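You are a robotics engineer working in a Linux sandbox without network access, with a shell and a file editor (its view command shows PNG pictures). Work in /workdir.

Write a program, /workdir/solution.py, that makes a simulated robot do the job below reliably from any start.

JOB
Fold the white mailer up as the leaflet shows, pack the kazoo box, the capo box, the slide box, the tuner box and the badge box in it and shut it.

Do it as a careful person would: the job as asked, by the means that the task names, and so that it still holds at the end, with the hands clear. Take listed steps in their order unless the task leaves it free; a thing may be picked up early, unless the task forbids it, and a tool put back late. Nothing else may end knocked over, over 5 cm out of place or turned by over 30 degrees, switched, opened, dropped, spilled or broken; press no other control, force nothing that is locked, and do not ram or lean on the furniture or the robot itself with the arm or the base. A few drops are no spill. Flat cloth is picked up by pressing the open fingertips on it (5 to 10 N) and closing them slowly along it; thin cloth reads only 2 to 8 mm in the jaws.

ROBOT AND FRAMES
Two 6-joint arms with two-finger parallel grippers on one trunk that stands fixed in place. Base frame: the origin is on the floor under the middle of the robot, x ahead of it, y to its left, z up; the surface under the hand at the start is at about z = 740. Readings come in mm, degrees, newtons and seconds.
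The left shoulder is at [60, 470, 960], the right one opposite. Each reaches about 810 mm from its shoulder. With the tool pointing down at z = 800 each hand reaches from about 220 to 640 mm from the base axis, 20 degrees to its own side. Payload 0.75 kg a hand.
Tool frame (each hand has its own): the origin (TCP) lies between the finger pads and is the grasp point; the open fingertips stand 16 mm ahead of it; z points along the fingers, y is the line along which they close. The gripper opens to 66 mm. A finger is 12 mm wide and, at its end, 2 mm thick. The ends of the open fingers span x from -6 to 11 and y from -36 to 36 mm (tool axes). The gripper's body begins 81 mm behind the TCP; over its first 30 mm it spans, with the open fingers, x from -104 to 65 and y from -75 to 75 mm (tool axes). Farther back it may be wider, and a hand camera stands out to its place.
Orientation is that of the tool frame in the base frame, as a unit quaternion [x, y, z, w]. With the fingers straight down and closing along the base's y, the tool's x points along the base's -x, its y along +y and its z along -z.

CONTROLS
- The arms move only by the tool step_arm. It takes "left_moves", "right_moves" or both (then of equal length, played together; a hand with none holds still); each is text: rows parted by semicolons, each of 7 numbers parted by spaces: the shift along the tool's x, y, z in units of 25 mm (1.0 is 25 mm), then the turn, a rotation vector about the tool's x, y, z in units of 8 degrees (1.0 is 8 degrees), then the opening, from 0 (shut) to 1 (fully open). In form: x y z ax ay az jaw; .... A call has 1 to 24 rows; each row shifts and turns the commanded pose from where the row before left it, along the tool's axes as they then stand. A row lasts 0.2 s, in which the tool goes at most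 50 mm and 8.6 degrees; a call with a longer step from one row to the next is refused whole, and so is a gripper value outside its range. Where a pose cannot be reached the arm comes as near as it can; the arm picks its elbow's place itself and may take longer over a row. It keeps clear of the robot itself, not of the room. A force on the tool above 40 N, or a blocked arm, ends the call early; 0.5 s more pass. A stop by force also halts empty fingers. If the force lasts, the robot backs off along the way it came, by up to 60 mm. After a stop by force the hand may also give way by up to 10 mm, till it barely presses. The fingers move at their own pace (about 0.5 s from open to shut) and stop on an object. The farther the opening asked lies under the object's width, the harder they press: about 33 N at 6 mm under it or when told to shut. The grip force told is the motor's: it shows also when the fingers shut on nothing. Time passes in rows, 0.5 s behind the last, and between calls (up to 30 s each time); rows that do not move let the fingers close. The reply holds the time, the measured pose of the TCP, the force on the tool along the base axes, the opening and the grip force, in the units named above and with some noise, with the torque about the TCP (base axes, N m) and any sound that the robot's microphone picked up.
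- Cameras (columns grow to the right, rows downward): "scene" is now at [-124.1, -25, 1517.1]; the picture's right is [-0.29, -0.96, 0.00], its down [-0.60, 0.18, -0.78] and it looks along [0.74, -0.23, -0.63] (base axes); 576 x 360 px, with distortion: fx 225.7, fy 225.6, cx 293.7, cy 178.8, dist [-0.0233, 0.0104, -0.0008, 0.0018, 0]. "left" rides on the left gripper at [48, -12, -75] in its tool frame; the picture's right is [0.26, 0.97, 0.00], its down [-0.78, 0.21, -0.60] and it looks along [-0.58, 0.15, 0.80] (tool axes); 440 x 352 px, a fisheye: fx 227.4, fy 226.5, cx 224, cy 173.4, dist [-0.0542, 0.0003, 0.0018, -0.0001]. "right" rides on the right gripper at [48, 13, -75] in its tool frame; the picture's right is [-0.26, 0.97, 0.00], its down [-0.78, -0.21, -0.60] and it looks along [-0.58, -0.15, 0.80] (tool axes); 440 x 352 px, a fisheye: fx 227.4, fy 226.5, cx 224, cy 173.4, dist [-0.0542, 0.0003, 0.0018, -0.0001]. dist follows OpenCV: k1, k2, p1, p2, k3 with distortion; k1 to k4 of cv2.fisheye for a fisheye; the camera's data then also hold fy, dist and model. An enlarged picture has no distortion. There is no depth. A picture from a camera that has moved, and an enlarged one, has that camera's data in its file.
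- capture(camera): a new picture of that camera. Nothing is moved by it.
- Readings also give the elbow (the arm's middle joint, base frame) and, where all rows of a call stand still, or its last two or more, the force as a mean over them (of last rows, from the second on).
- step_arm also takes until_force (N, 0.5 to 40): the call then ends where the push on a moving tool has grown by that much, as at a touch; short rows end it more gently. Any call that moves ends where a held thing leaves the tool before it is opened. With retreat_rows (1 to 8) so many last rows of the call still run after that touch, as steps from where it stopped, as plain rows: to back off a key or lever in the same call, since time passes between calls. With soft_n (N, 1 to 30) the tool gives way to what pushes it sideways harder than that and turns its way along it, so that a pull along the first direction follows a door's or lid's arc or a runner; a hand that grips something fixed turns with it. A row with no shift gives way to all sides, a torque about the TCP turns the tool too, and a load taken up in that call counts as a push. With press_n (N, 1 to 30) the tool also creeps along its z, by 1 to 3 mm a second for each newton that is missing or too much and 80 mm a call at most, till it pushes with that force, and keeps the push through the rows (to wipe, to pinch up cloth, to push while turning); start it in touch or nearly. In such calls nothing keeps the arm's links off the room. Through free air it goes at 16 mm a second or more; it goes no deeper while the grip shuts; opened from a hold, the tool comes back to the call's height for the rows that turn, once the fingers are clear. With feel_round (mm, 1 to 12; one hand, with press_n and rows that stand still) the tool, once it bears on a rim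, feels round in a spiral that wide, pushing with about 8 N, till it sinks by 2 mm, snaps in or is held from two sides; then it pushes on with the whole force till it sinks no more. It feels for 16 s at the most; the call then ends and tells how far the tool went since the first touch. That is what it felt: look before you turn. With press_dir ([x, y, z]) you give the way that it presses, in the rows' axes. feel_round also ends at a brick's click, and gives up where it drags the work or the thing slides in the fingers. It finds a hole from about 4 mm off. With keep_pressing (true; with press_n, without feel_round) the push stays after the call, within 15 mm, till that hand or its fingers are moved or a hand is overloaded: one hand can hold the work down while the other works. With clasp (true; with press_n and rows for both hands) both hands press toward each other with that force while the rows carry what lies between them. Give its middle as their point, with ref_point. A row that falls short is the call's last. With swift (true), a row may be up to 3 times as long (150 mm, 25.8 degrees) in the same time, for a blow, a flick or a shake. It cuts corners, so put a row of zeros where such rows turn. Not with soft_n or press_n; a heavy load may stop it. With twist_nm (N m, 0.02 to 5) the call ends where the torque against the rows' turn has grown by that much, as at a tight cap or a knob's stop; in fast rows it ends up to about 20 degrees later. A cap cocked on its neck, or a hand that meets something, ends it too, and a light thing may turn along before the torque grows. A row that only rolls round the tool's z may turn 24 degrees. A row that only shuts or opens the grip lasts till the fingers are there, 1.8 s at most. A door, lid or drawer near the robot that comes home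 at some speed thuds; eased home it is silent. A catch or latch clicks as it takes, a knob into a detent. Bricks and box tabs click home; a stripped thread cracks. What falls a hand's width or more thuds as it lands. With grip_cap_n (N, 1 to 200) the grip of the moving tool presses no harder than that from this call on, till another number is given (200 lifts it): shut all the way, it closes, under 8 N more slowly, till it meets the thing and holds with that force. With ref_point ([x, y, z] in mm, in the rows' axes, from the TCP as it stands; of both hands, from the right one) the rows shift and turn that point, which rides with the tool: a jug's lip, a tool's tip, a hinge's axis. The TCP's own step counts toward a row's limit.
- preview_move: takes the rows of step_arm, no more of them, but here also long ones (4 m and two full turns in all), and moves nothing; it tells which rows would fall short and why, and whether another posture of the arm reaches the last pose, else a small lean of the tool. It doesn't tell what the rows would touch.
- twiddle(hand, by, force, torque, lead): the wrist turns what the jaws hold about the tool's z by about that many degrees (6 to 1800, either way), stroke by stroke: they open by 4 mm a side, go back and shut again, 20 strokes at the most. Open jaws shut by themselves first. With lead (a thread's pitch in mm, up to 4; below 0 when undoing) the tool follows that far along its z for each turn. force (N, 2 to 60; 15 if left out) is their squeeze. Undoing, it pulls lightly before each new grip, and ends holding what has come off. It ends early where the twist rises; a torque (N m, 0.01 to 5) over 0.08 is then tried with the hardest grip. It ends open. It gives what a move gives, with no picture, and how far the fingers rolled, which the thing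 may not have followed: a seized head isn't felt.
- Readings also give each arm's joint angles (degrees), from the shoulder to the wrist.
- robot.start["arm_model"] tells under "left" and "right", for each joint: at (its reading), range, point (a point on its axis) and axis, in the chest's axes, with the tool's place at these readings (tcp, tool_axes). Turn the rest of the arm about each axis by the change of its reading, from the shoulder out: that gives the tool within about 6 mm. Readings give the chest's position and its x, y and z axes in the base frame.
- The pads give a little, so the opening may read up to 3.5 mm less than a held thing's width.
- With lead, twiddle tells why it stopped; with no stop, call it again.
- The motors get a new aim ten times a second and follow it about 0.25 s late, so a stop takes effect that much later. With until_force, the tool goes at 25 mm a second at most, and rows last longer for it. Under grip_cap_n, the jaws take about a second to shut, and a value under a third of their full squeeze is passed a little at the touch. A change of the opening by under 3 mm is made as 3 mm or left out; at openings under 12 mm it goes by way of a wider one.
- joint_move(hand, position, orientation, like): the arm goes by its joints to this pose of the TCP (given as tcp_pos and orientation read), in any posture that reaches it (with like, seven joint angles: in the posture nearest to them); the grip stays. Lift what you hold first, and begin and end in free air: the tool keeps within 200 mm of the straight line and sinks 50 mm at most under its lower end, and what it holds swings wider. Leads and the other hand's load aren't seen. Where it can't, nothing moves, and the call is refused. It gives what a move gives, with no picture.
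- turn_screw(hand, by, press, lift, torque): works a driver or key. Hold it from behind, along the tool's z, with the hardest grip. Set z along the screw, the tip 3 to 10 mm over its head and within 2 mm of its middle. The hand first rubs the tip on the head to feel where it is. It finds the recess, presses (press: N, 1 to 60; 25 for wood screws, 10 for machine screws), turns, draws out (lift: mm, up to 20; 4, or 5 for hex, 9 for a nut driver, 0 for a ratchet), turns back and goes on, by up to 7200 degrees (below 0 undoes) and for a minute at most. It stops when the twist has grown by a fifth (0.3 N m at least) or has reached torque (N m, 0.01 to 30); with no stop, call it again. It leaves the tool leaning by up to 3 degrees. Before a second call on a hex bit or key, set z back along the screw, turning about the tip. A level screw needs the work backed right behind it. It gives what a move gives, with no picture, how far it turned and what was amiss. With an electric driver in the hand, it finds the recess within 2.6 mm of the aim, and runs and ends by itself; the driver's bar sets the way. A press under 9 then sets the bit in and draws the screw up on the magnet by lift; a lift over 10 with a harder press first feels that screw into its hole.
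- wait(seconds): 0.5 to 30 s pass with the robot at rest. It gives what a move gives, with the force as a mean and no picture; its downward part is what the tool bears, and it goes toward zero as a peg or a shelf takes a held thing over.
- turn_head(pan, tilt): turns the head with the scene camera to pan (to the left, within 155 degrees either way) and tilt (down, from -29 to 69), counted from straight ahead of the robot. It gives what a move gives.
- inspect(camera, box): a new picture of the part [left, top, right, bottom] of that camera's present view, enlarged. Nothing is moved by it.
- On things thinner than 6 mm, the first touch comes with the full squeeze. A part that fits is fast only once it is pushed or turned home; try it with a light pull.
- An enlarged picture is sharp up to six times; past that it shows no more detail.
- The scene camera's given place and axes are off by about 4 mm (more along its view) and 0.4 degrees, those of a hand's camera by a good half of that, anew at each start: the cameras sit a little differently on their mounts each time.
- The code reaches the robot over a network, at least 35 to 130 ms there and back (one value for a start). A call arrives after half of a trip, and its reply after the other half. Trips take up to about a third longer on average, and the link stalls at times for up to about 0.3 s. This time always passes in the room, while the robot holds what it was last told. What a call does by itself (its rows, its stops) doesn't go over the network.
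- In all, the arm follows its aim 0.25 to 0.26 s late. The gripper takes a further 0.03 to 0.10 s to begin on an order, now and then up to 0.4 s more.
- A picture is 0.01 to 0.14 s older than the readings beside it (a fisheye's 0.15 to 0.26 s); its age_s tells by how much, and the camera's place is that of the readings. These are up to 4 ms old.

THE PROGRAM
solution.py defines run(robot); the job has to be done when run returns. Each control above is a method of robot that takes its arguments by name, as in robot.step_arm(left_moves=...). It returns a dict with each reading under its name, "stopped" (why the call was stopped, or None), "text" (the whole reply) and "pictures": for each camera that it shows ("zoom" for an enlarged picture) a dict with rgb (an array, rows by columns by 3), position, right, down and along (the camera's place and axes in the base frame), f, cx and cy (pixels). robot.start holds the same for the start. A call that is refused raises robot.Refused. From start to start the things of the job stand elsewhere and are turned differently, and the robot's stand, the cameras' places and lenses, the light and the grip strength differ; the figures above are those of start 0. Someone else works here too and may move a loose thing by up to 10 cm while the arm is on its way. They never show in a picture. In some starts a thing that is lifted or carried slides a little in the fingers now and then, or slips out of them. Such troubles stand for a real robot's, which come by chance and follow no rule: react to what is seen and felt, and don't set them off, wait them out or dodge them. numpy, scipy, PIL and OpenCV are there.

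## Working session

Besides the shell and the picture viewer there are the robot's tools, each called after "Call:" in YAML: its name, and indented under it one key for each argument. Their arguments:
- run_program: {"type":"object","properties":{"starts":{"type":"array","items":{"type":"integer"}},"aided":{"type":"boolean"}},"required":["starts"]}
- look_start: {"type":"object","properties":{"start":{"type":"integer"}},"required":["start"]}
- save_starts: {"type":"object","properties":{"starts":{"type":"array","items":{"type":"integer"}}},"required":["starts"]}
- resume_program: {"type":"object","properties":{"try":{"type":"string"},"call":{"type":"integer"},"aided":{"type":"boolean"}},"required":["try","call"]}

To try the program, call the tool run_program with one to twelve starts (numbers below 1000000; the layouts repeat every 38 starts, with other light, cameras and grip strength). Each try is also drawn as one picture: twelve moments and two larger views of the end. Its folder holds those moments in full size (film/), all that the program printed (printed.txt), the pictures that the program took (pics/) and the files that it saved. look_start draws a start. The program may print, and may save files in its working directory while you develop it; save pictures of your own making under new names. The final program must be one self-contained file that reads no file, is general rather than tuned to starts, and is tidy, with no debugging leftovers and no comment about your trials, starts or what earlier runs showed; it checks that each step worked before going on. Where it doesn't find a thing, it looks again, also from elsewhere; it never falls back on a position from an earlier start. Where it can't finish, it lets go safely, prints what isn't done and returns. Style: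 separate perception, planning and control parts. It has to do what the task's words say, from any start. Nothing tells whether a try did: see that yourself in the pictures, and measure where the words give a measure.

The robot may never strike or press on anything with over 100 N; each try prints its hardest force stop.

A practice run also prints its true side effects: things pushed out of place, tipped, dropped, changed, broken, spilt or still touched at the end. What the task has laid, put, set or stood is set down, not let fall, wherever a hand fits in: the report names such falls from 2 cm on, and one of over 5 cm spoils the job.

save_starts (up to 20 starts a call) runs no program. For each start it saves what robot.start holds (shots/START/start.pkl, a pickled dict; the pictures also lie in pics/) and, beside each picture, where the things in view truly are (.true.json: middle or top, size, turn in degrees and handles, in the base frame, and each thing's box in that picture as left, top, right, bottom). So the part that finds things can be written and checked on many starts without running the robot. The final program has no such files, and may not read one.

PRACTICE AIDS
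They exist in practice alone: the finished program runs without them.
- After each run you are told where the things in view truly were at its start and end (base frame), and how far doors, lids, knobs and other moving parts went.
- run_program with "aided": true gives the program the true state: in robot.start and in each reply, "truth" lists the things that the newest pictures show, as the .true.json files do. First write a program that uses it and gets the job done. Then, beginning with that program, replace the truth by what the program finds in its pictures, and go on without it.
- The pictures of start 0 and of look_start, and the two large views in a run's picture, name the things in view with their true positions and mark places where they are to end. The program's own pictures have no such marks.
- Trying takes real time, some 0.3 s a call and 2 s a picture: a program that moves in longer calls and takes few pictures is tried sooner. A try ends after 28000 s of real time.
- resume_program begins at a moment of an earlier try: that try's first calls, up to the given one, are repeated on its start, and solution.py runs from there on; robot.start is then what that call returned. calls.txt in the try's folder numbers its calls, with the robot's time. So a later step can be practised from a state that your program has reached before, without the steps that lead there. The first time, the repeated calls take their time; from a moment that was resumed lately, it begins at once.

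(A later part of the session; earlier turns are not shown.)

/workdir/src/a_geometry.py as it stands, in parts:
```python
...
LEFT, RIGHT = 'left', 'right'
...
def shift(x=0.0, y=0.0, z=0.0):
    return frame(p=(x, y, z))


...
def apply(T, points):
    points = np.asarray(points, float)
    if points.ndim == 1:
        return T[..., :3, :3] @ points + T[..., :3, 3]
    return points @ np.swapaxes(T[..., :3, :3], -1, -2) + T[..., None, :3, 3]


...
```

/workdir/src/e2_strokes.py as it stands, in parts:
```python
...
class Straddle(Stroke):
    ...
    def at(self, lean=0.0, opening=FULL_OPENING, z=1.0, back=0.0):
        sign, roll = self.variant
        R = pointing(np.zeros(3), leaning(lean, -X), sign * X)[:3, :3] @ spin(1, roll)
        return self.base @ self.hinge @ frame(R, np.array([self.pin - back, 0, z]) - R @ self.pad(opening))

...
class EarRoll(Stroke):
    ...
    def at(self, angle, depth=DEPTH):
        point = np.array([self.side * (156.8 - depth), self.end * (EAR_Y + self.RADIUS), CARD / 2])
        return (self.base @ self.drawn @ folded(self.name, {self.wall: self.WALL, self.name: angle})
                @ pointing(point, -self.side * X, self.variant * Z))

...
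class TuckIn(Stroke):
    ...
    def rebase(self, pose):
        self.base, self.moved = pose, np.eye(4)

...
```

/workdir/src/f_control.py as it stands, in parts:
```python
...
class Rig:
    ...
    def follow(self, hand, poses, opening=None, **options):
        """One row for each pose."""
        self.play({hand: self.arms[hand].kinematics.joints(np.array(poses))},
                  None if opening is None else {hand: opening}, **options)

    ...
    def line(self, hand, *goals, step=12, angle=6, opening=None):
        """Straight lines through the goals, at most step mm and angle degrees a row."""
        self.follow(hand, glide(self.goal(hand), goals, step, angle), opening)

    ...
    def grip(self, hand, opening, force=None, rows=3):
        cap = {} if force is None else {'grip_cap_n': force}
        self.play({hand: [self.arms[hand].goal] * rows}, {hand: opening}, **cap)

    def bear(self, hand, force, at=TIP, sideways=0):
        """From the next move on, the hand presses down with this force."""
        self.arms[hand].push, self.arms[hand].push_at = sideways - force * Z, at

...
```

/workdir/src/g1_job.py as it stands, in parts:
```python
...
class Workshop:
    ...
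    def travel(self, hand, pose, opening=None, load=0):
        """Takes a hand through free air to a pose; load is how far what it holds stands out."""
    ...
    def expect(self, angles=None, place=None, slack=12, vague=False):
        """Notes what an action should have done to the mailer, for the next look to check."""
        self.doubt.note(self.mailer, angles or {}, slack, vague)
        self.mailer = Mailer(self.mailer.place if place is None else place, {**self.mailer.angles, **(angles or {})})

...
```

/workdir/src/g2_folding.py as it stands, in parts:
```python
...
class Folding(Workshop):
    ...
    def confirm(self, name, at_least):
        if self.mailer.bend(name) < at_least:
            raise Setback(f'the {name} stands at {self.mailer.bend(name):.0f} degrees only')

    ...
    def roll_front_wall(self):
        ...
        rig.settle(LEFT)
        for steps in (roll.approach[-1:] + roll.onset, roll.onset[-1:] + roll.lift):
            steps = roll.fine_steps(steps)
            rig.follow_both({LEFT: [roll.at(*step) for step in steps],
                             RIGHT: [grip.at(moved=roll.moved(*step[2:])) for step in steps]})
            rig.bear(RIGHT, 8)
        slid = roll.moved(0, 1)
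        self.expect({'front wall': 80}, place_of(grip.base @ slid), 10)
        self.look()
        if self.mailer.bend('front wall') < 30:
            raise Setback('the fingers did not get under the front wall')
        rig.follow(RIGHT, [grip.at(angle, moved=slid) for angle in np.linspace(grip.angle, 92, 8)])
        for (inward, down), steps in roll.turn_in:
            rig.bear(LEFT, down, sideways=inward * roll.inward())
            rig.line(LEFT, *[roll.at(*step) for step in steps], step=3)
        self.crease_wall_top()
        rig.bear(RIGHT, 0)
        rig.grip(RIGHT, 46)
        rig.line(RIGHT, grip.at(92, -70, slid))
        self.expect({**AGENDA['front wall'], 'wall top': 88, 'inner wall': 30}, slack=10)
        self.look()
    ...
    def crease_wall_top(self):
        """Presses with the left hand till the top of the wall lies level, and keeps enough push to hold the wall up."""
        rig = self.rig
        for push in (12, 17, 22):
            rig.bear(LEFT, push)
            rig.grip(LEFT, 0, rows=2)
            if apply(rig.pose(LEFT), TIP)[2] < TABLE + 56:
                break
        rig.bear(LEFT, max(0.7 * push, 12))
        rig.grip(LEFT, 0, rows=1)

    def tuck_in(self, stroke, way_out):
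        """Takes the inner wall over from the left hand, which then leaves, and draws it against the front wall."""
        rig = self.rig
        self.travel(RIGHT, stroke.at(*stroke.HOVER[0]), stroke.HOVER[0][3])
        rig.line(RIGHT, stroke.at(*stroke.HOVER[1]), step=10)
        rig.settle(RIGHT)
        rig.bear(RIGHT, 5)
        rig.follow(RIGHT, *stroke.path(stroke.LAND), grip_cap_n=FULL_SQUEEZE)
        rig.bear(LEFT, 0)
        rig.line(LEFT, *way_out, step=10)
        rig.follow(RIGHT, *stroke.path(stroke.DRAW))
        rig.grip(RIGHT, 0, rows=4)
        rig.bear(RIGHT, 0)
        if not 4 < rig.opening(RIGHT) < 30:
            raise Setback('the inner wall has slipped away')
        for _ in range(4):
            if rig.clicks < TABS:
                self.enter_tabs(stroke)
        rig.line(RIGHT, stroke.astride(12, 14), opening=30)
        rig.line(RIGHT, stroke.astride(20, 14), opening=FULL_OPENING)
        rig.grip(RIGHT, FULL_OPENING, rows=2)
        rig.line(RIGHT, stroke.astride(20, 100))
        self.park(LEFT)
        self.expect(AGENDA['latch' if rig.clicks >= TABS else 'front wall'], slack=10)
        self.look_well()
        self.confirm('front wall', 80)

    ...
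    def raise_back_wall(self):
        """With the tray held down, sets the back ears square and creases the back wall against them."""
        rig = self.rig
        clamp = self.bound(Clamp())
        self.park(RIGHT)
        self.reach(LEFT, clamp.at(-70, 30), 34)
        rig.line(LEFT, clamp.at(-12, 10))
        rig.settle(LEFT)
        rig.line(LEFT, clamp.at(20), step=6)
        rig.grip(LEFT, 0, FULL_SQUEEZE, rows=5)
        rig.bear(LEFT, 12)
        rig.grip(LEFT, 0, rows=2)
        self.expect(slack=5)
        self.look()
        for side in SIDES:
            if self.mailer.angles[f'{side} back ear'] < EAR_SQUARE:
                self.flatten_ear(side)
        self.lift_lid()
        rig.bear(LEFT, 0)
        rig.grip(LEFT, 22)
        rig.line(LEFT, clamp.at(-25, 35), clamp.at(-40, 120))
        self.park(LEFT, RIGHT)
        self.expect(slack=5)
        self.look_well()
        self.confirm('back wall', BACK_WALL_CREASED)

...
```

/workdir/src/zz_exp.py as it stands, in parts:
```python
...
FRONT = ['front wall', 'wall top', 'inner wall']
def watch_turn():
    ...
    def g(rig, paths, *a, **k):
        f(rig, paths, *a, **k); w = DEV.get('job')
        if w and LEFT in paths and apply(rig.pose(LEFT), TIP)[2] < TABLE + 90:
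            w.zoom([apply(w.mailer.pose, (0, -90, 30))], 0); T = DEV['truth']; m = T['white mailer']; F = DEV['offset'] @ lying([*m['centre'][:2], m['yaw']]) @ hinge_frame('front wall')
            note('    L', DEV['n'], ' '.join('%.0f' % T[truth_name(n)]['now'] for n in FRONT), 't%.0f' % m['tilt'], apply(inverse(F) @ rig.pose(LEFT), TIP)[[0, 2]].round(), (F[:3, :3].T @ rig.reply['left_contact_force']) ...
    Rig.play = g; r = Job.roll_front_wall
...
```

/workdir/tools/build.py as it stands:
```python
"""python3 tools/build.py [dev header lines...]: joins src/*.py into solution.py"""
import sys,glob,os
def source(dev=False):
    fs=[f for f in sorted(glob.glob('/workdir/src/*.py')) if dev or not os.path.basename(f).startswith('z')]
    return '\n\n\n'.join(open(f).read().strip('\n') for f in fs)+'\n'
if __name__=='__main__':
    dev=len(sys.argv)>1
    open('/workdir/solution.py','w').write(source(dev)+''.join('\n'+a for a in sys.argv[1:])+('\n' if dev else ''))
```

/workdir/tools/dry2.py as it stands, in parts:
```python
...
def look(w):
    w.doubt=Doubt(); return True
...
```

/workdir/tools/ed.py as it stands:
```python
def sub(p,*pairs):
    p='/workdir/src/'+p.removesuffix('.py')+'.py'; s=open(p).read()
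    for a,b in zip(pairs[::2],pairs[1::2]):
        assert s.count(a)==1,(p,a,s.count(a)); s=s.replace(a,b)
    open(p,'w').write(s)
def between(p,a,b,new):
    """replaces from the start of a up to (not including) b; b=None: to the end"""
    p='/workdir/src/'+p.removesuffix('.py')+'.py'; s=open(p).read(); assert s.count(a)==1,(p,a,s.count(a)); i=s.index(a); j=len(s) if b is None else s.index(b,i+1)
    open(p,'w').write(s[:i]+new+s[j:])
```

View /workdir/view/a.png

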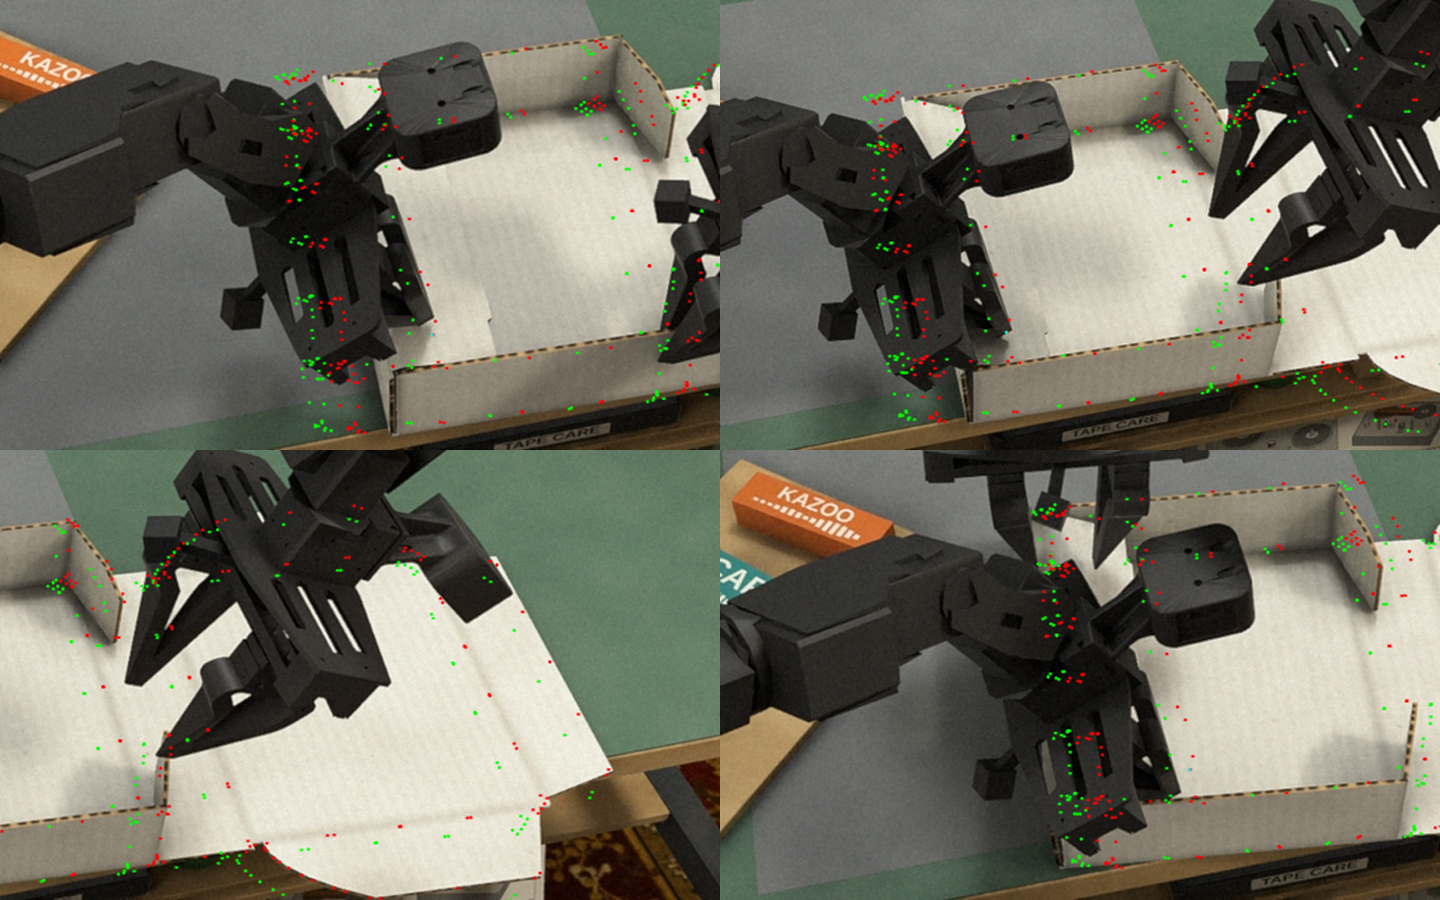

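```bash
cd /workdir/tools; export OMP_NUM_THREADS=1 PYTHONPATH=$PYTHONPATH:.; cat > /tmp/e1.py <<'EOF'
from ed import *
sub('g2_folding', "        rig.follow(RIGHT, [grip.at(angle, moved=slid) for angle in np.linspace(grip.angle, 92, 8)])\n",
 "        rig.line(RIGHT, grip.at(92, moved=slid @ shift(x=-4)), step=1.5, angle=1.5)\n",
 "        for push in (12, 17, 22):", "        for push in (12, 17):",
 "rig.bear(LEFT, max(0.7 * push, 12))", "rig.bear(LEFT, 12)",
 """        self.look()
        self.confirm('front wall', 75)
        tuck.rebase(self.mailer.pose)
        self.tuck_in(""", """        self.look()
        self.tuck_in(""",
 """        self.travel(RIGHT, stroke.at(*stroke.HOVER[0]), stroke.HOVER[0][3])
""", """        stroke.rebase(self.mailer.pose)
        self.travel(RIGHT, stroke.at(*stroke.HOVER[0]), stroke.HOVER[0][3])
        self.expect(slack=12)
        self.look()
        self.confirm('front wall', 72)
        stroke.rebase(self.mailer.pose)
""")
sub('zz_exp', "for n in FRONT), 't%.0f' % m['tilt'], apply(", "for n in FRONT + ['near wall', 'far wall']), 't%.0f' % m['tilt'], apply(")
EOF
python3 /tmp/e1.py; cd ..; python3 tools/build.py "resumed('098_start0',434,'098_start2',429,'098_start18',373)" "only(5)" "DEV['stop']='far wing'" "watch_turn()" "watch('tuck_in','front wall',FRONT)"
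```

```text
(no output)
```

Call:
resume_program:
  try: "098_start0"
  call: 434
  aided: true

```text
start 0: the program ran to its end; ended at 900 s after 91 calls; force stops 0; side effects: none; picture: runs/100_start0/film.png
truly, at the start (base frame, mm): white mailer middle [492.0, -301.0, 741.0], turned -165.0 degrees; kazoo box middle [610.0, 35.0, 760.0], turned -129.0 degrees; white mailer inside top [492.0, -303.0, 743.0], turned -165.0 degrees; capo box middle [556.0, 84.0, 759.0], turned -136.0 degrees; slide box middle [501.0, 133.0, 761.0], turned -127.0 degrees; tuner box middle [473.0, 217.0, 760.0], turned -135.0 degrees; badge box middle [414.0, 151.0, 758.0], turned -128.0 degrees; white mailer right front ear middle [333.0, -222.0, 741.0], turned to -0.0 degrees (shut 90.0, open 0.0); white mailer inner wall middle [446.0, -130.0, 741.0], turned to -0.0 degrees (shut 90.0, open 0.0); white mailer wall top middle [453.0, -158.0, 741.0], turned to -0.0 degrees (shut 90.0, open 0.0); white mailer front wall middle [461.0, -187.0, 741.0], turned to -0.0 degrees (shut 90.0, open 0.0); order board middle [522.0, 114.0, 744.0], turned -132.0 degrees; white mailer right side middle [363.0, -335.0, 741.0], turned to 0.0 degrees (shut 90.0, open 0.0); white mailer left front ear middle [590.0, -153.0, 741.0], turned to -0.0 degrees (shut 90.0, open 0.0); white mailer right back ear middle [393.0, -449.0, 741.0], turned to 0.0 degrees (shut 90.0, open 0.0); white mailer left side middle [620.0, -267.0, 741.0], turned to 0.0 degrees (shut 90.0, open 0.0)
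truly, at the end (base frame, mm): white mailer middle [444.0, -203.0, 742.0], turned 178.0 degrees; kazoo box middle [610.0, 35.0, 760.0], turned -129.0 degrees; white mailer inside top [444.0, -205.0, 743.0], turned 178.0 degrees; capo box middle [556.0, 84.0, 759.0], turned -136.0 degrees; slide box middle [501.0, 133.0, 761.0], turned -127.0 degrees; tuner box middle [473.0, 217.0, 760.0], turned -135.0 degrees; badge box middle [414.0, 151.0, 758.0], turned -128.0 degrees; white mailer right lid wing middle [313.0, -433.0, 742.0], turned to 0.2 degrees (shut 90.0, open 0.0); white mailer lid flap middle [432.0, -543.0, 742.0], turned to 0.0 degrees (shut 90.0, open 0.0); white mailer lid middle [436.0, -434.0, 741.0], turned to 0.0 degrees (shut 90.0, open 0.0); white mailer right back ear middle [362.0, -297.0, 769.0], turned to 73.0 degrees (shut 90.0, open 0.0); white mailer back wall middle [440.0, -322.0, 742.0], turned to -0.0 degrees (shut 90.0, open 0.0); white mailer left lid wing middle [558.0, -442.0, 742.0], turned to 0.4 degrees (shut 90.0, open 0.0); white mailer left back ear middle [520.0, -303.0, 769.0], turned to 73.6 degrees (shut 90.0, open 0.0); white mailer right side middle [337.0, -199.0, 768.0], turned to 88.8 degrees (shut 90.0, open 0.0)
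truly, parts that move: white mailer right front ear turns from 90 (shut) to 0 (open) degrees: -0 at the start, -0 to 90.2 on the way, 89.6 at the end; white mailer inner wall turns from 90 (shut) to 0 (open) degrees: -0 at the start, -0 to 109.1 on the way, 99.9 at the end; white mailer wall top turns from 90 (shut) to 0 (open) degrees: -0 at the start, -0.1 to 97.4 on the way, 79.2 at the end; white mailer front wall turns from 90 (shut) to 0 (open) degrees: -0 at the start, -0 to 90.6 on the way, 89.6 at the end; white mailer right side turns from 90 (shut) to 0 (open) degrees: 0 at the start, 0 to 92 on the way, 88.8 at the end; white mailer left front ear turns from 90 (shut) to 0 (open) degrees: -0 at the start, -0 to 103.1 on the way, 89.6 at the end; white mailer right back ear turns from 90 (shut) to 0 (open) degrees: 0 at the start, 0 to 73.2 on the way, 73 at the end; white mailer left side turns from 90 (shut) to 0 (open) degrees: 0 at the start, 0 to 90.1 on the way, 88.8 at the end
Stopping: dev stop. Not done: far wing, near wing, flap, back wall, packing, lid.
```

```bash
cd /workdir; cut -c1-170 runs/100_start0/notes.txt
```

```text
resumed 098_start0 434
move_mailer [ 443. -249.  180.] @434 t=768
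  look 436 (482,-401,204.8) nw=85 nfe=77 nbe=73 fw=82 ffe=72 fbe=74 ERR [ 2.1 -0.  -0.2] {'FW': -4}
  look 447 (440,-251,180.0)  
roll_front_wall @448 t=794
    L 459 0 -0 -0 84 82 t11 [-114.    7.] [-8.  3.]
    L 461 0 -0 -0 84 82 t11 [-114.    7.] [ 9. -5.]
    L 463 0 -0 -0 84 82 t11 [-115.    7.] [ 9. -6.]
    L 465 13 7 6 82 82 t0 [-103.    5.] [-12.   2.]
    L 468 78 6 5 82 82 t0 [-19.  76.] [-14.   2.]
  look 469 (441,-214,178.6) FW=78 wt=6 iw=5 nw=82 nfe=87 ffe=86 ERR [-0.4  0.9  0.2] {'nfe': -10, 'ffe': -14}
    L 473 91 33 12 92 82 t0 [15. 75.] [-22.   2.]
    L 475 91 61 11 92 82 t0 [22. 66.] [-20.   9.]
    L 477 90 68 14 92 82 t0 [23. 63.] [-21.  17.]
    L 479 90 69 14 92 82 t0 [25. 63.] [-6. 16.]
    L 481 90 71 23 92 82 t0 [24. 61.] [-12.  20.]
    L 483 90 71 23 92 82 t0 [24. 61.] [-5. 15.]
  look 486 (444,-211,178.9) FW=90 wt=73 iw=23 nw=92 nfe=90 fw=87 ffe=101 unclear ERR [ 0.8  0.  -0. ] {'wt': 6, 'ffe': -14}
tuck_in @487 t=846
  look 489 (444,-211,178.9) wt=78 iw=20 nw=88 unclear ERR [ 0.9 -0.2  0. ] {'ffe': -13}
    496 88 97 40 t0  in 32,30 out -2,30 l0 d32 g2 F5,7
    499 89 94 67 t0  in 19,22 out -2,22 l-0 d20 g30 F14,14
    501 89 93 68 t0  in 18,22 out -2,22 l-0 d19 g30 F13,16
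    503 88 93 58 t0  in 31,15 out -1,15 l-0 d31 g1 F-11,-0
    505 89 95 60 t0  in 28,14 out -2,14 l-0 d28 g1 F12,5
    507 89 95 60 t0  in 28,13 out -2,13 l-0 d28 g1 F8,4
    509 89 95 61 t0  in 28,11 out -1,11 l-0 d29 g2 F11,5
    511 90 71 109 t0  in 7,11 out -2,11 l-0 d8 g20 F3,5
heard 512 click, click
    513 90 79 101 t2  in 9,14 out -9,20 l20 d18 g10 F-8,-1
    515 90 79 100 t0  in 29,10 out -1,10 l-0 d30 g0 F9,2
    517 90 79 100 t0  in 56,11 out -11,10 l-0 d66 g0 F-11,-3
    519 90 79 100 t0  in 56,11 out -11,11 l-0 d66 g0 F-10,-4
  look 523 (448,-208,178.1) iw=100 ffe=90 
let_go @524 t=895
end 525 cpu 21
```

```bash
cd /workdir; python3 tools/build.py "watch_turn()"; ls runs/098_start24/film | tail -4; grep -n "pick\|SETBACK\|STOP" runs/098_start6/notes.txt | cut -c1-140 | head -40
```

```text
08_1005s.png
09_1237s.png
10_1525s.png
11_1859s.png
39:SETBACK the near wall stands at 2 degrees only
49:STOP call 291 stopped in row 2 (right hand): the force on the tool passed its limit at 41 N (the readings are from after the
50:SETBACK stopped in row 2 (right hand): the force on the tool passed its limit at 41 N (the reading
86:STOP call 445 stopped in row 10 (right hand): the force on the tool passed its limit at 51 N (the readings are from after th
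229:  pick kazoo box left lean S35 to [247.1  26.2 102.3] slide
238:  pick kazoo box right lean 35 to [ 420.4 -270.7  274. ] tray
248:  pick capo box right lean 12 to [ 365.7 -298.   271.6] tray
257:  pick slide box right lean 12 to [ 300.1 -306.1  271.7] tray
265:  pick tuner box right lean 35 to [ 298.1 -236.   181.7] tray
272:  pick badge box left lean 0 to [315.  50.  90.] relay
276:  pick badge box right lean 0 to [ 367.6 -225.7  271.2] tray
290:SETBACK the lid stands at 80 degrees only
295:STOP call 1277 stopped in row 1 (right hand): the force on the tool passed its limit at 45 N (the readings are from after the
296:SETBACK stopped in row 1 (right hand): the force on the tool passed its limit at 45 N (the reading
301:STOP call 1294 stopped in row 1 (right hand): the force on the tool passed its limit at 47 N (the readings are from after the
302:SETBACK stopped in row 1 (right hand): the force on the tool passed its limit at 47 N (the reading
```

View /workdir/runs/098_start24/film.png

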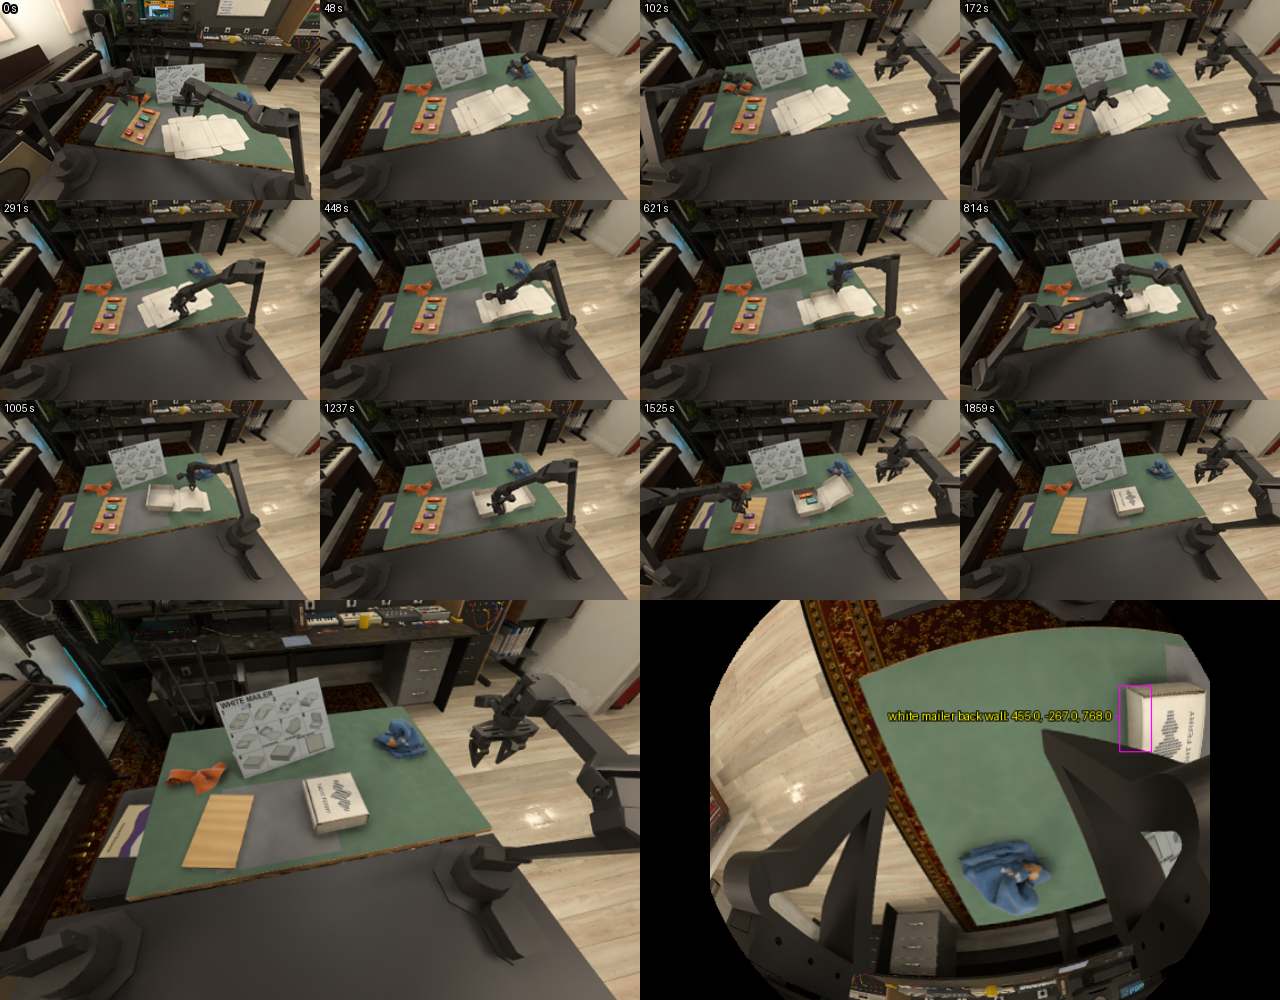

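Call:
run_program:
  starts: [1,3,4,5,8,9]
  aided: true

```text
start 1: the program ran to its end; ended at 2008 s after 1175 calls; force stops 0; side effects: none; picture: runs/101_start1/film.png
truly, at the start (base frame, mm): white mailer middle [473.0, -246.0, 741.0], turned -178.0 degrees; kazoo box middle [419.0, 36.0, 760.0], turned -176.0 degrees; white mailer inside top [473.0, -248.0, 743.0], turned -178.0 degrees; capo box middle [418.0, 109.0, 759.0], turned 177.0 degrees; slide box middle [417.0, 182.0, 761.0], turned -174.0 degrees; tuner box middle [460.0, 260.0, 760.0], turned 178.0 degrees; badge box middle [372.0, 258.0, 758.0], turned -175.0 degrees; order board middle [417.0, 154.0, 744.0], turned -179.0 degrees; white mailer right front ear middle [336.0, -132.0, 741.0], turned to -0.0 degrees (shut 90.0, open 0.0); white mailer inner wall middle [467.0, -68.0, 741.0], turned to -0.0 degrees (shut 90.0, open 0.0); white mailer right side middle [340.0, -250.0, 741.0], turned to 0.0 degrees (shut 90.0, open 0.0); white mailer wall top middle [468.0, -98.0, 741.0], turned to -0.0 degrees (shut 90.0, open 0.0); white mailer front wall middle [469.0, -128.0, 741.0], turned to -0.0 degrees (shut 90.0, open 0.0); white mailer right back ear middle [344.0, -367.0, 741.0], turned to 0.0 degrees (shut 90.0, open 0.0); orange cloth middle [757.0, 244.0, 757.0], its own corners [[732.0, 341.0, 741.0], [766.0, 267.0, 741.0], [844.0, 156.0, 741.0], [671.0, 235.0, 741.0]], 29% lying open; white mailer left front ear middle [602.0, -124.0, 741.0], turned to -0.0 degrees (shut 90.0, open 0.0)
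truly, at the end (base frame, mm): badge box middle [469.0, -109.0, 752.0], turned -176.0 degrees
truly, parts that move: white mailer right front ear turns from 90 (shut) to 0 (open) degrees: -0 at the start, -32.5 to 137.2 on the way, 89.6 at the end; white mailer inner wall turns from 90 (shut) to 0 (open) degrees: -0 at the start, -0.1 to 109.6 on the way, 98.7 at the end; white mailer right side turns from 90 (shut) to 0 (open) degrees: 0 at the start, 0 to 150.1 on the way, 89.5 at the end; white mailer wall top turns from 90 (shut) to 0 (open) degrees: -0 at the start, -0.1 to 97.1 on the way, 80.4 at the end; white mailer front wall turns from 90 (shut) to 0 (open) degrees: -0 at the start, -0 to 90.7 on the way, 89.5 at the end; white mailer right back ear turns from 90 (shut) to 0 (open) degrees: 0 at the start, -32.8 to 134.1 on the way, 89.8 at the end; white mailer left front ear turns from 90 (shut) to 0 (open) degrees: -0 at the start, -24.5 to 135.3 on the way, 89.6 at the end; white mailer back wall turns from 90 (shut) to 0 (open) degrees: -0 at the start, -1 to 90.5 on the way, 90.3 at the end
STOP call 446 left hand out of reach, approached as far as the arm can: row 2 (row 2: the arm would meet the other arm; shor
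Setback: out of reach.
STOP call 501 left hand out of reach, approached as far as the arm can: row 2 (row 2: the arm would meet the other arm; shor
Setback: out of reach.
STOP call 504 left hand out of reach, approached as far as the arm can: row 1 (row 1: the arm would meet the other arm; shor
Setback: the flap stands at 0 degrees only.
The mailer is folded, packed and shut.

start 3: the program ran to its end; ended at 1556 s after 931 calls; force stops 0; side effects: none; picture: runs/101_start3/film.png
truly, at the start (base frame, mm): white mailer middle [397.0, -288.0, 741.0], turned -170.0 degrees; kazoo box middle [361.0, 11.0, 760.0], turned 158.0 degrees; white mailer inside top [397.0, -290.0, 743.0], turned -170.0 degrees; capo box middle [392.0, 76.0, 759.0], turned 151.0 degrees; slide box middle [423.0, 142.0, 761.0], turned 160.0 degrees; tuner box middle [496.0, 193.0, 760.0], turned 152.0 degrees; badge box middle [417.0, 231.0, 758.0], turned 159.0 degrees; white mailer inner wall middle [365.0, -113.0, 741.0], turned to -0.0 degrees (shut 90.0, open 0.0); white mailer wall top middle [371.0, -142.0, 741.0], turned to -0.0 degrees (shut 90.0, open 0.0); white mailer front wall middle [376.0, -171.0, 741.0], turned to -0.0 degrees (shut 90.0, open 0.0); white mailer right front ear middle [245.0, -196.0, 741.0], turned to -0.0 degrees (shut 90.0, open 0.0); white mailer left front ear middle [507.0, -149.0, 741.0], turned to -0.0 degrees (shut 90.0, open 0.0); order board middle [411.0, 117.0, 744.0], turned 155.0 degrees; white mailer right side middle [266.0, -311.0, 741.0], turned to 0.0 degrees (shut 90.0, open 0.0); white mailer left side middle [528.0, -265.0, 741.0], turned to 0.0 degrees (shut 90.0, open 0.0); white mailer back wall middle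 [417.0, -404.0, 741.0], turned to -0.0 degrees (shut 90.0, open 0.0)
truly, at the end (base frame, mm): white mailer middle [397.0, -196.0, 741.0], turned -169.0 degrees; kazoo box middle [361.0, 11.0, 760.0], turned 158.0 degrees; white mailer inside top [397.0, -198.0, 743.0], turned -169.0 degrees; capo box middle [392.0, 76.0, 759.0], turned 151.0 degrees; slide box middle [423.0, 142.0, 761.0], turned 160.0 degrees; tuner box middle [496.0, 193.0, 760.0], turned 152.0 degrees; badge box middle [417.0, 231.0, 758.0], turned 159.0 degrees; white mailer right lid wing middle [320.0, -450.0, 742.0], turned to 0.2 degrees (shut 90.0, open 0.0); white mailer lid flap middle [461.0, -530.0, 742.0], turned to 0.0 degrees (shut 90.0, open 0.0); white mailer right back ear middle [333.0, -312.0, 771.0], turned to 60.9 degrees (shut 90.0, open 0.0); white mailer lid middle [440.0, -423.0, 741.0], turned to 0.0 degrees (shut 90.0, open 0.0); white mailer back wall middle [419.0, -312.0, 741.0], turned to -0.0 degrees (shut 90.0, open 0.0); white mailer right side middle [289.0, -217.0, 768.0], turned to 83.5 degrees (shut 90.0, open 0.0)
truly, parts that move: white mailer inner wall turns from 90 (shut) to 0 (open) degrees: -0 at the start, -0.3 to 124 on the way, 67.3 at the end; white mailer wall top turns from 90 (shut) to 0 (open) degrees: -0 at the start, -0.5 to 72.5 on the way, 39.2 at the end; white mailer front wall turns from 90 (shut) to 0 (open) degrees: -0 at the start, -1.8 to 91.2 on the way, 51.3 at the end; white mailer right front ear turns from 90 (shut) to 0 (open) degrees: -0 at the start, -25 to 135.8 on the way, 82.2 at the end; white mailer left front ear turns from 90 (shut) to 0 (open) degrees: -0 at the start, -31.3 to 132.1 on the way, 83 at the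 end; white mailer right side turns from 90 (shut) to 0 (open) degrees: 0 at the start, 0 to 148.1 on the way, 83.5 at the end; white mailer left side turns from 90 (shut) to 0 (open) degrees: 0 at the start, 0 to 149 on the way, 84.6 at the end; white mailer back wall turns from 90 (shut) to 0 (open) degrees: -0 at the start, -2.2 to 3.1 on the way, -0 at the end
Setback: the front wall stands at 49 degrees only.
Setback: the front wall stands at 66 degrees only.
Setback: the front wall stands at 70 degrees only.
Setback: the front wall stands at 70 degrees only.
Setback: the front wall stands at 68 degrees only.
Setback: the front wall stands at 70 degrees only.
Setback: the front wall stands at 71 degrees only.
Setback: the front wall stands at 70 degrees only.
Stopping: one attempt after the other has failed. Not done: front wall, latch, far wing, near wing, flap, back wall, packing, lid.

start 4: the program ran to its end; ended at 1903 s after 1117 calls; force stops 2, the hardest at 42 N; side effects: none; picture: runs/101_start4/film.png
truly, at the start (base frame, mm): white mailer middle [469.0, -221.0, 741.0], turned -177.0 degrees; kazoo box middle [527.0, 74.0, 760.0], turned -136.0 degrees; white mailer inside top [469.0, -222.0, 743.0], turned -177.0 degrees; capo box middle [479.0, 129.0, 759.0], turned -143.0 degrees; slide box middle [431.0, 184.0, 761.0], turned -134.0 degrees; tuner box middle [413.0, 271.0, 760.0], turned -142.0 degrees; badge box middle [347.0, 213.0, 758.0], turned -135.0 degrees; order board middle [449.0, 163.0, 744.0], turned -139.0 degrees; white mailer right front ear middle [330.0, -111.0, 741.0], turned to -0.0 degrees (shut 90.0, open 0.0); white mailer right side middle [336.0, -228.0, 741.0], turned to 0.0 degrees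 (shut 90.0, open 0.0); white mailer front wall middle [463.0, -102.0, 741.0], turned to -0.0 degrees (shut 90.0, open 0.0); white mailer wall top middle [461.0, -73.0, 741.0], turned to -0.0 degrees (shut 90.0, open 0.0); white mailer inner wall middle [459.0, -43.0, 741.0], turned to -0.0 degrees (shut 90.0, open 0.0); white mailer right back ear middle [343.0, -345.0, 741.0], turned to 0.0 degrees (shut 90.0, open 0.0); white mailer back wall middle [476.0, -339.0, 741.0], turned to -0.0 degrees (shut 90.0, open 0.0); white mailer left front ear middle [596.0, -96.0, 741.0], turned to -0.0 degrees (shut 90.0, open 0.0)
truly, at the end (base frame, mm): white mailer middle [442.0, -154.0, 741.0], turned -176.0 degrees; white mailer inside top [442.0, -156.0, 743.0], turned -176.0 degrees; badge box middle [444.0, -118.0, 752.0], turned 94.0 degrees; white mailer back wall middle [448.0, -245.0, 768.0], turned to 90.4 degrees (shut 90.0, open 0.0)
truly, parts that move: white mailer right front ear turns from 90 (shut) to 0 (open) degrees: -0 at the start, -18.9 to 131.9 on the way, 89.6 at the end; white mailer right side turns from 90 (shut) to 0 (open) degrees: 0 at the start, 0 to 143.3 on the way, 89.4 at the end; white mailer front wall turns from 90 (shut) to 0 (open) degrees: -0 at the start, -0 to 90.6 on the way, 89.6 at the end; white mailer wall top turns from 90 (shut) to 0 (open) degrees: -0 at the start, -0.1 to 97.3 on the way, 80.1 at the end; white mailer inner wall turns from 90 (shut) to 0 (open) degrees: -0 at the start, -0.1 to 109.8 on the way, 99 at the end; white mailer right back ear turns from 90 (shut) to 0 (open) degrees: 0 at the start, -18.9 to 123.7 on the way, 89.9 at the end; white mailer back wall turns from 90 (shut) to 0 (open) degrees: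 -0 at the start, -0.7 to 90.5 on the way, 90.4 at the end; white mailer left front ear turns from 90 (shut) to 0 (open) degrees: -0 at the start, -18.3 to 121.5 on the way, 89.6 at the end
STOP call 205 stopped in row 24 (right hand): the force on the tool passed its limit at 40 N (the readings are from after th
Setback: the near wall stands at 78 degrees only.
STOP call 236 stopped in row 11 (right hand): the force on the tool passed its limit at 42 N (the readings are from after th
Setback: the far wing stands at -1 degrees only.
The mailer is folded, packed and shut.

start 5: the program ran to its end; ended at 1760 s after 999 calls; force stops 0; side effects: none; picture: runs/101_start5/film.png
truly, at the start (base frame, mm): white mailer middle [451.0, -189.0, 741.0], turned -174.0 degrees; kazoo box middle [492.0, 127.0, 760.0], turned -170.0 degrees; white mailer inside top [451.0, -191.0, 743.0], turned -174.0 degrees; capo box middle [484.0, 199.0, 759.0], turned -177.0 degrees; slide box middle [475.0, 272.0, 761.0], turned -168.0 degrees; tuner box middle [510.0, 353.0, 760.0], turned -176.0 degrees; badge box middle [423.0, 343.0, 758.0], turned -169.0 degrees; white mailer right front ear middle [307.0, -85.0, 741.0], turned to -0.0 degrees (shut 90.0, open 0.0); white mailer front wall middle [439.0, -71.0, 741.0], turned to -0.0 degrees (shut 90.0, open 0.0); white mailer wall top middle [436.0, -42.0, 741.0], turned to -0.0 degrees (shut 90.0, open 0.0); white mailer inner wall middle [433.0, -12.0, 741.0], turned to -0.0 degrees (shut 90.0, open 0.0); white mailer right side middle [318.0, -202.0, 741.0], turned to 0.0 degrees (shut 90.0, open 0.0); order board middle [479.0, 244.0, 744.0], turned -173.0 degrees; white mailer left front ear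 middle [572.0, -59.0, 741.0], turned to -0.0 degrees (shut 90.0, open 0.0); white mailer right back ear middle [330.0, -319.0, 741.0], turned to 0.0 degrees (shut 90.0, open 0.0); white mailer left side middle [583.0, -176.0, 741.0], turned to 0.0 degrees (shut 90.0, open 0.0)
truly, at the end (base frame, mm): white mailer inside top [443.0, -186.0, 743.0], turned -176.0 degrees; badge box middle [445.0, -146.0, 752.0], turned -176.0 degrees; white mailer back wall middle [449.0, -275.0, 768.0], turned to 90.2 degrees (shut 90.0, open 0.0)
truly, parts that move: white mailer right front ear turns from 90 (shut) to 0 (open) degrees: -0 at the start, -29.3 to 137.4 on the way, 89.6 at the end; white mailer front wall turns from 90 (shut) to 0 (open) degrees: -0 at the start, -0 to 90.6 on the way, 89.5 at the end; white mailer wall top turns from 90 (shut) to 0 (open) degrees: -0 at the start, -0.2 to 97.3 on the way, 80.4 at the end; white mailer inner wall turns from 90 (shut) to 0 (open) degrees: -0 at the start, -0.1 to 109 on the way, 98.7 at the end; white mailer right side turns from 90 (shut) to 0 (open) degrees: 0 at the start, 0 to 149.5 on the way, 89.5 at the end; white mailer left front ear turns from 90 (shut) to 0 (open) degrees: -0 at the start, -27 to 135.1 on the way, 89.6 at the end; white mailer right back ear turns from 90 (shut) to 0 (open) degrees: 0 at the start, -29.5 to 134.6 on the way, 89.8 at the end; white mailer left side turns from 90 (shut) to 0 (open) degrees: 0 at the start, 0 to 145.5 on the way, 89.5 at the end
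The mailer is folded, packed and shut.

start 8: the program ran to its end; ended at 1771 s after 1041 calls; force stops 0; side effects: none; picture: runs/101_start8/film.png
truly, at the start (base frame, mm): white mailer middle [407.0, -175.0, 741.0], turned 165.0 degrees; kazoo box middle [258.0, 251.0, 760.0], turned 105.0 degrees; white mailer inside top [407.0, -177.0, 743.0], turned 165.0 degrees; capo box middle [329.0, 266.0, 759.0], turned 98.0 degrees; slide box middle [401.0, 281.0, 761.0], turned 107.0 degrees; tuner box middle [485.0, 253.0, 760.0], turned 99.0 degrees; badge box middle [468.0, 339.0, 758.0], turned 106.0 degrees; white mailer right front ear middle [309.0, -27.0, 741.0], turned to -0.0 degrees (shut 90.0, open 0.0); white mailer front wall middle [438.0, -61.0, 741.0], turned to -0.0 degrees (shut 90.0, open 0.0); white mailer wall top middle [445.0, -32.0, 741.0], turned to -0.0 degrees (shut 90.0, open 0.0); white mailer inner wall middle [453.0, -3.0, 741.0], turned to -0.0 degrees (shut 90.0, open 0.0); white mailer right side middle [279.0, -141.0, 741.0], turned to 0.0 degrees (shut 90.0, open 0.0); order board middle [374.0, 275.0, 744.0], turned 102.0 degrees; white mailer left front ear middle [566.0, -95.0, 741.0], turned to -0.0 degrees (shut 90.0, open 0.0); white mailer right back ear middle [249.0, -255.0, 741.0], turned to 0.0 degrees (shut 90.0, open 0.0); orange cloth middle [657.0, 294.0, 757.0], its own corners [[632.0, 392.0, 741.0], [666.0, 318.0, 741.0], [744.0, 206.0, 741.0], [571.0, 285.0, 741.0]], 29% lying open
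truly, at the end (base frame, mm): white mailer inside top [427.0, -193.0, 743.0], turned -176.0 degrees; capo box middle [433.0, -224.0, 753.0], turned -86.0 degrees; badge box middle [429.0, -150.0, 752.0], turned -176.0 degrees; white mailer back wall middle [434.0, -283.0, 768.0], turned to 90.3 degrees (shut 90.0, open 0.0); order board middle [373.0, 275.0, 744.0], turned 102.0 degrees; white mailer right lid wing middle [325.0, -201.0, 770.0], turned to 89.0 degrees (shut 90.0, open 0.0); white mailer right side middle [320.0, -199.0, 768.0], turned to 89.5 degrees (shut 90.0, open 0.0)
truly, parts that move: white mailer right front ear turns from 90 (shut) to 0 (open) degrees: -0 at the start, -31.1 to 138 on the way, 89.6 at the end; white mailer front wall turns from 90 (shut) to 0 (open) degrees: -0 at the start, -0 to 90.7 on the way, 89.5 at the end; white mailer wall top turns from 90 (shut) to 0 (open) degrees: -0 at the start, -0.1 to 97.2 on the way, 80.5 at the end; white mailer inner wall turns from 90 (shut) to 0 (open) degrees: -0 at the start, -0 to 110 on the way, 98.6 at the end; white mailer right side turns from 90 (shut) to 0 (open) degrees: 0 at the start, 0 to 149.6 on the way, 89.5 at the end; white mailer left front ear turns from 90 (shut) to 0 (open) degrees: -0 at the start, -16.3 to 120.4 on the way, 89.6 at the end; white mailer right back ear turns from 90 (shut) to 0 (open) degrees: 0 at the start, -31.4 to 133.4 on the way, 89.8 at the end; white mailer back wall turns from 90 (shut) to 0 (open) degrees: -0 at the start, -1 to 90.5 on the way, 90.3 at the end
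Setback: the kazoo box is not held.
The mailer is folded, packed and shut.

start 9: the program ran to its end; ended at 1886 s after 1106 calls; force stops 0; side effects: none; picture: runs/101_start9/film.png
truly, at the start (base frame, mm): white mailer middle [436.0, -203.0, 741.0], turned 164.0 degrees; kazoo box middle [454.0, 289.0, 760.0], turned -10.0 degrees; white mailer inside top [435.0, -204.0, 743.0], turned 164.0 degrees; capo box middle [438.0, 218.0, 759.0], turned -17.0 degrees; slide box middle [421.0, 147.0, 761.0], turned -8.0 degrees; tuner box middle [361.0, 81.0, 760.0], turned -16.0 degrees; badge box middle [447.0, 62.0, 758.0], turned -9.0 degrees; white mailer right side middle [308.0, -166.0, 741.0], turned to 0.0 degrees (shut 90.0, open 0.0); white mailer right front ear middle [340.0, -53.0, 741.0], turned to -0.0 degrees (shut 90.0, open 0.0); order board middle [427.0, 174.0, 744.0], turned -13.0 degrees; white mailer right back ear middle [276.0, -279.0, 741.0], turned to 0.0 degrees (shut 90.0, open 0.0); white mailer front wall middle [468.0, -89.0, 741.0], turned to -0.0 degrees (shut 90.0, open 0.0); white mailer wall top middle [476.0, -60.0, 741.0], turned to -0.0 degrees (shut 90.0, open 0.0); white mailer back wall middle [404.0, -316.0, 741.0], turned to -0.0 degrees (shut 90.0, open 0.0); white mailer inner wall middle [484.0, -32.0, 741.0], turned to -0.0 degrees (shut 90.0, open 0.0); white mailer right lid wing middle [254.0, -395.0, 741.0], turned to 0.0 degrees (shut 90.0, open 0.0)
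truly, at the end (base frame, mm): white mailer middle [424.0, -186.0, 741.0], turned -174.0 degrees; kazoo box middle [488.0, -182.0, 754.0], turned 95.0 degrees; white mailer inside top [424.0, -188.0, 743.0], turned -174.0 degrees; capo box middle [430.0, -219.0, 753.0], turned 95.0 degrees; slide box middle [363.0, -237.0, 755.0], turned -85.0 degrees; tuner box middle [350.0, -163.0, 754.0], turned 95.0 degrees; badge box middle [423.0, -148.0, 752.0], turned 5.0 degrees; white mailer right back ear middle [356.0, -281.0, 768.0], turned to 89.8 degrees (shut 90.0, open 0.0); white mailer back wall middle [433.0, -277.0, 768.0], turned to 90.3 degrees (shut 90.0, open 0.0)
truly, parts that move: white mailer right side turns from 90 (shut) to 0 (open) degrees: 0 at the start, 0 to 146.5 on the way, 89.4 at the end; white mailer right front ear turns from 90 (shut) to 0 (open) degrees: -0 at the start, -21.2 to 129.2 on the way, 89.6 at the end; white mailer right back ear turns from 90 (shut) to 0 (open) degrees: 0 at the start, -21.3 to 124.4 on the way, 89.8 at the end; white mailer front wall turns from 90 (shut) to 0 (open) degrees: -0 at the start, -0 to 90.7 on the way, 89.5 at the end; white mailer wall top turns from 90 (shut) to 0 (open) degrees: -0 at the start, -0 to 97.4 on the way, 81 at the end; white mailer back wall turns from 90 (shut) to 0 (open) degrees: -0 at the start, -0.5 to 90.5 on the way, 90.3 at the end; white mailer inner wall turns from 90 (shut) to 0 (open) degrees: -0 at the start, -0 to 110.5 on the way, 98.1 at the end; white mailer right lid wing turns from 90 (shut) to 0 (open) degrees: 0 at the start, 0 to 162.9 on the way, 88 at the end
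Setback: the far wall stands at 83 degrees only.
Setback: the near wing stands at -1 degrees only.
Setback: the far wing stands at 1 degrees only.
The mailer is folded, packed and shut.
```

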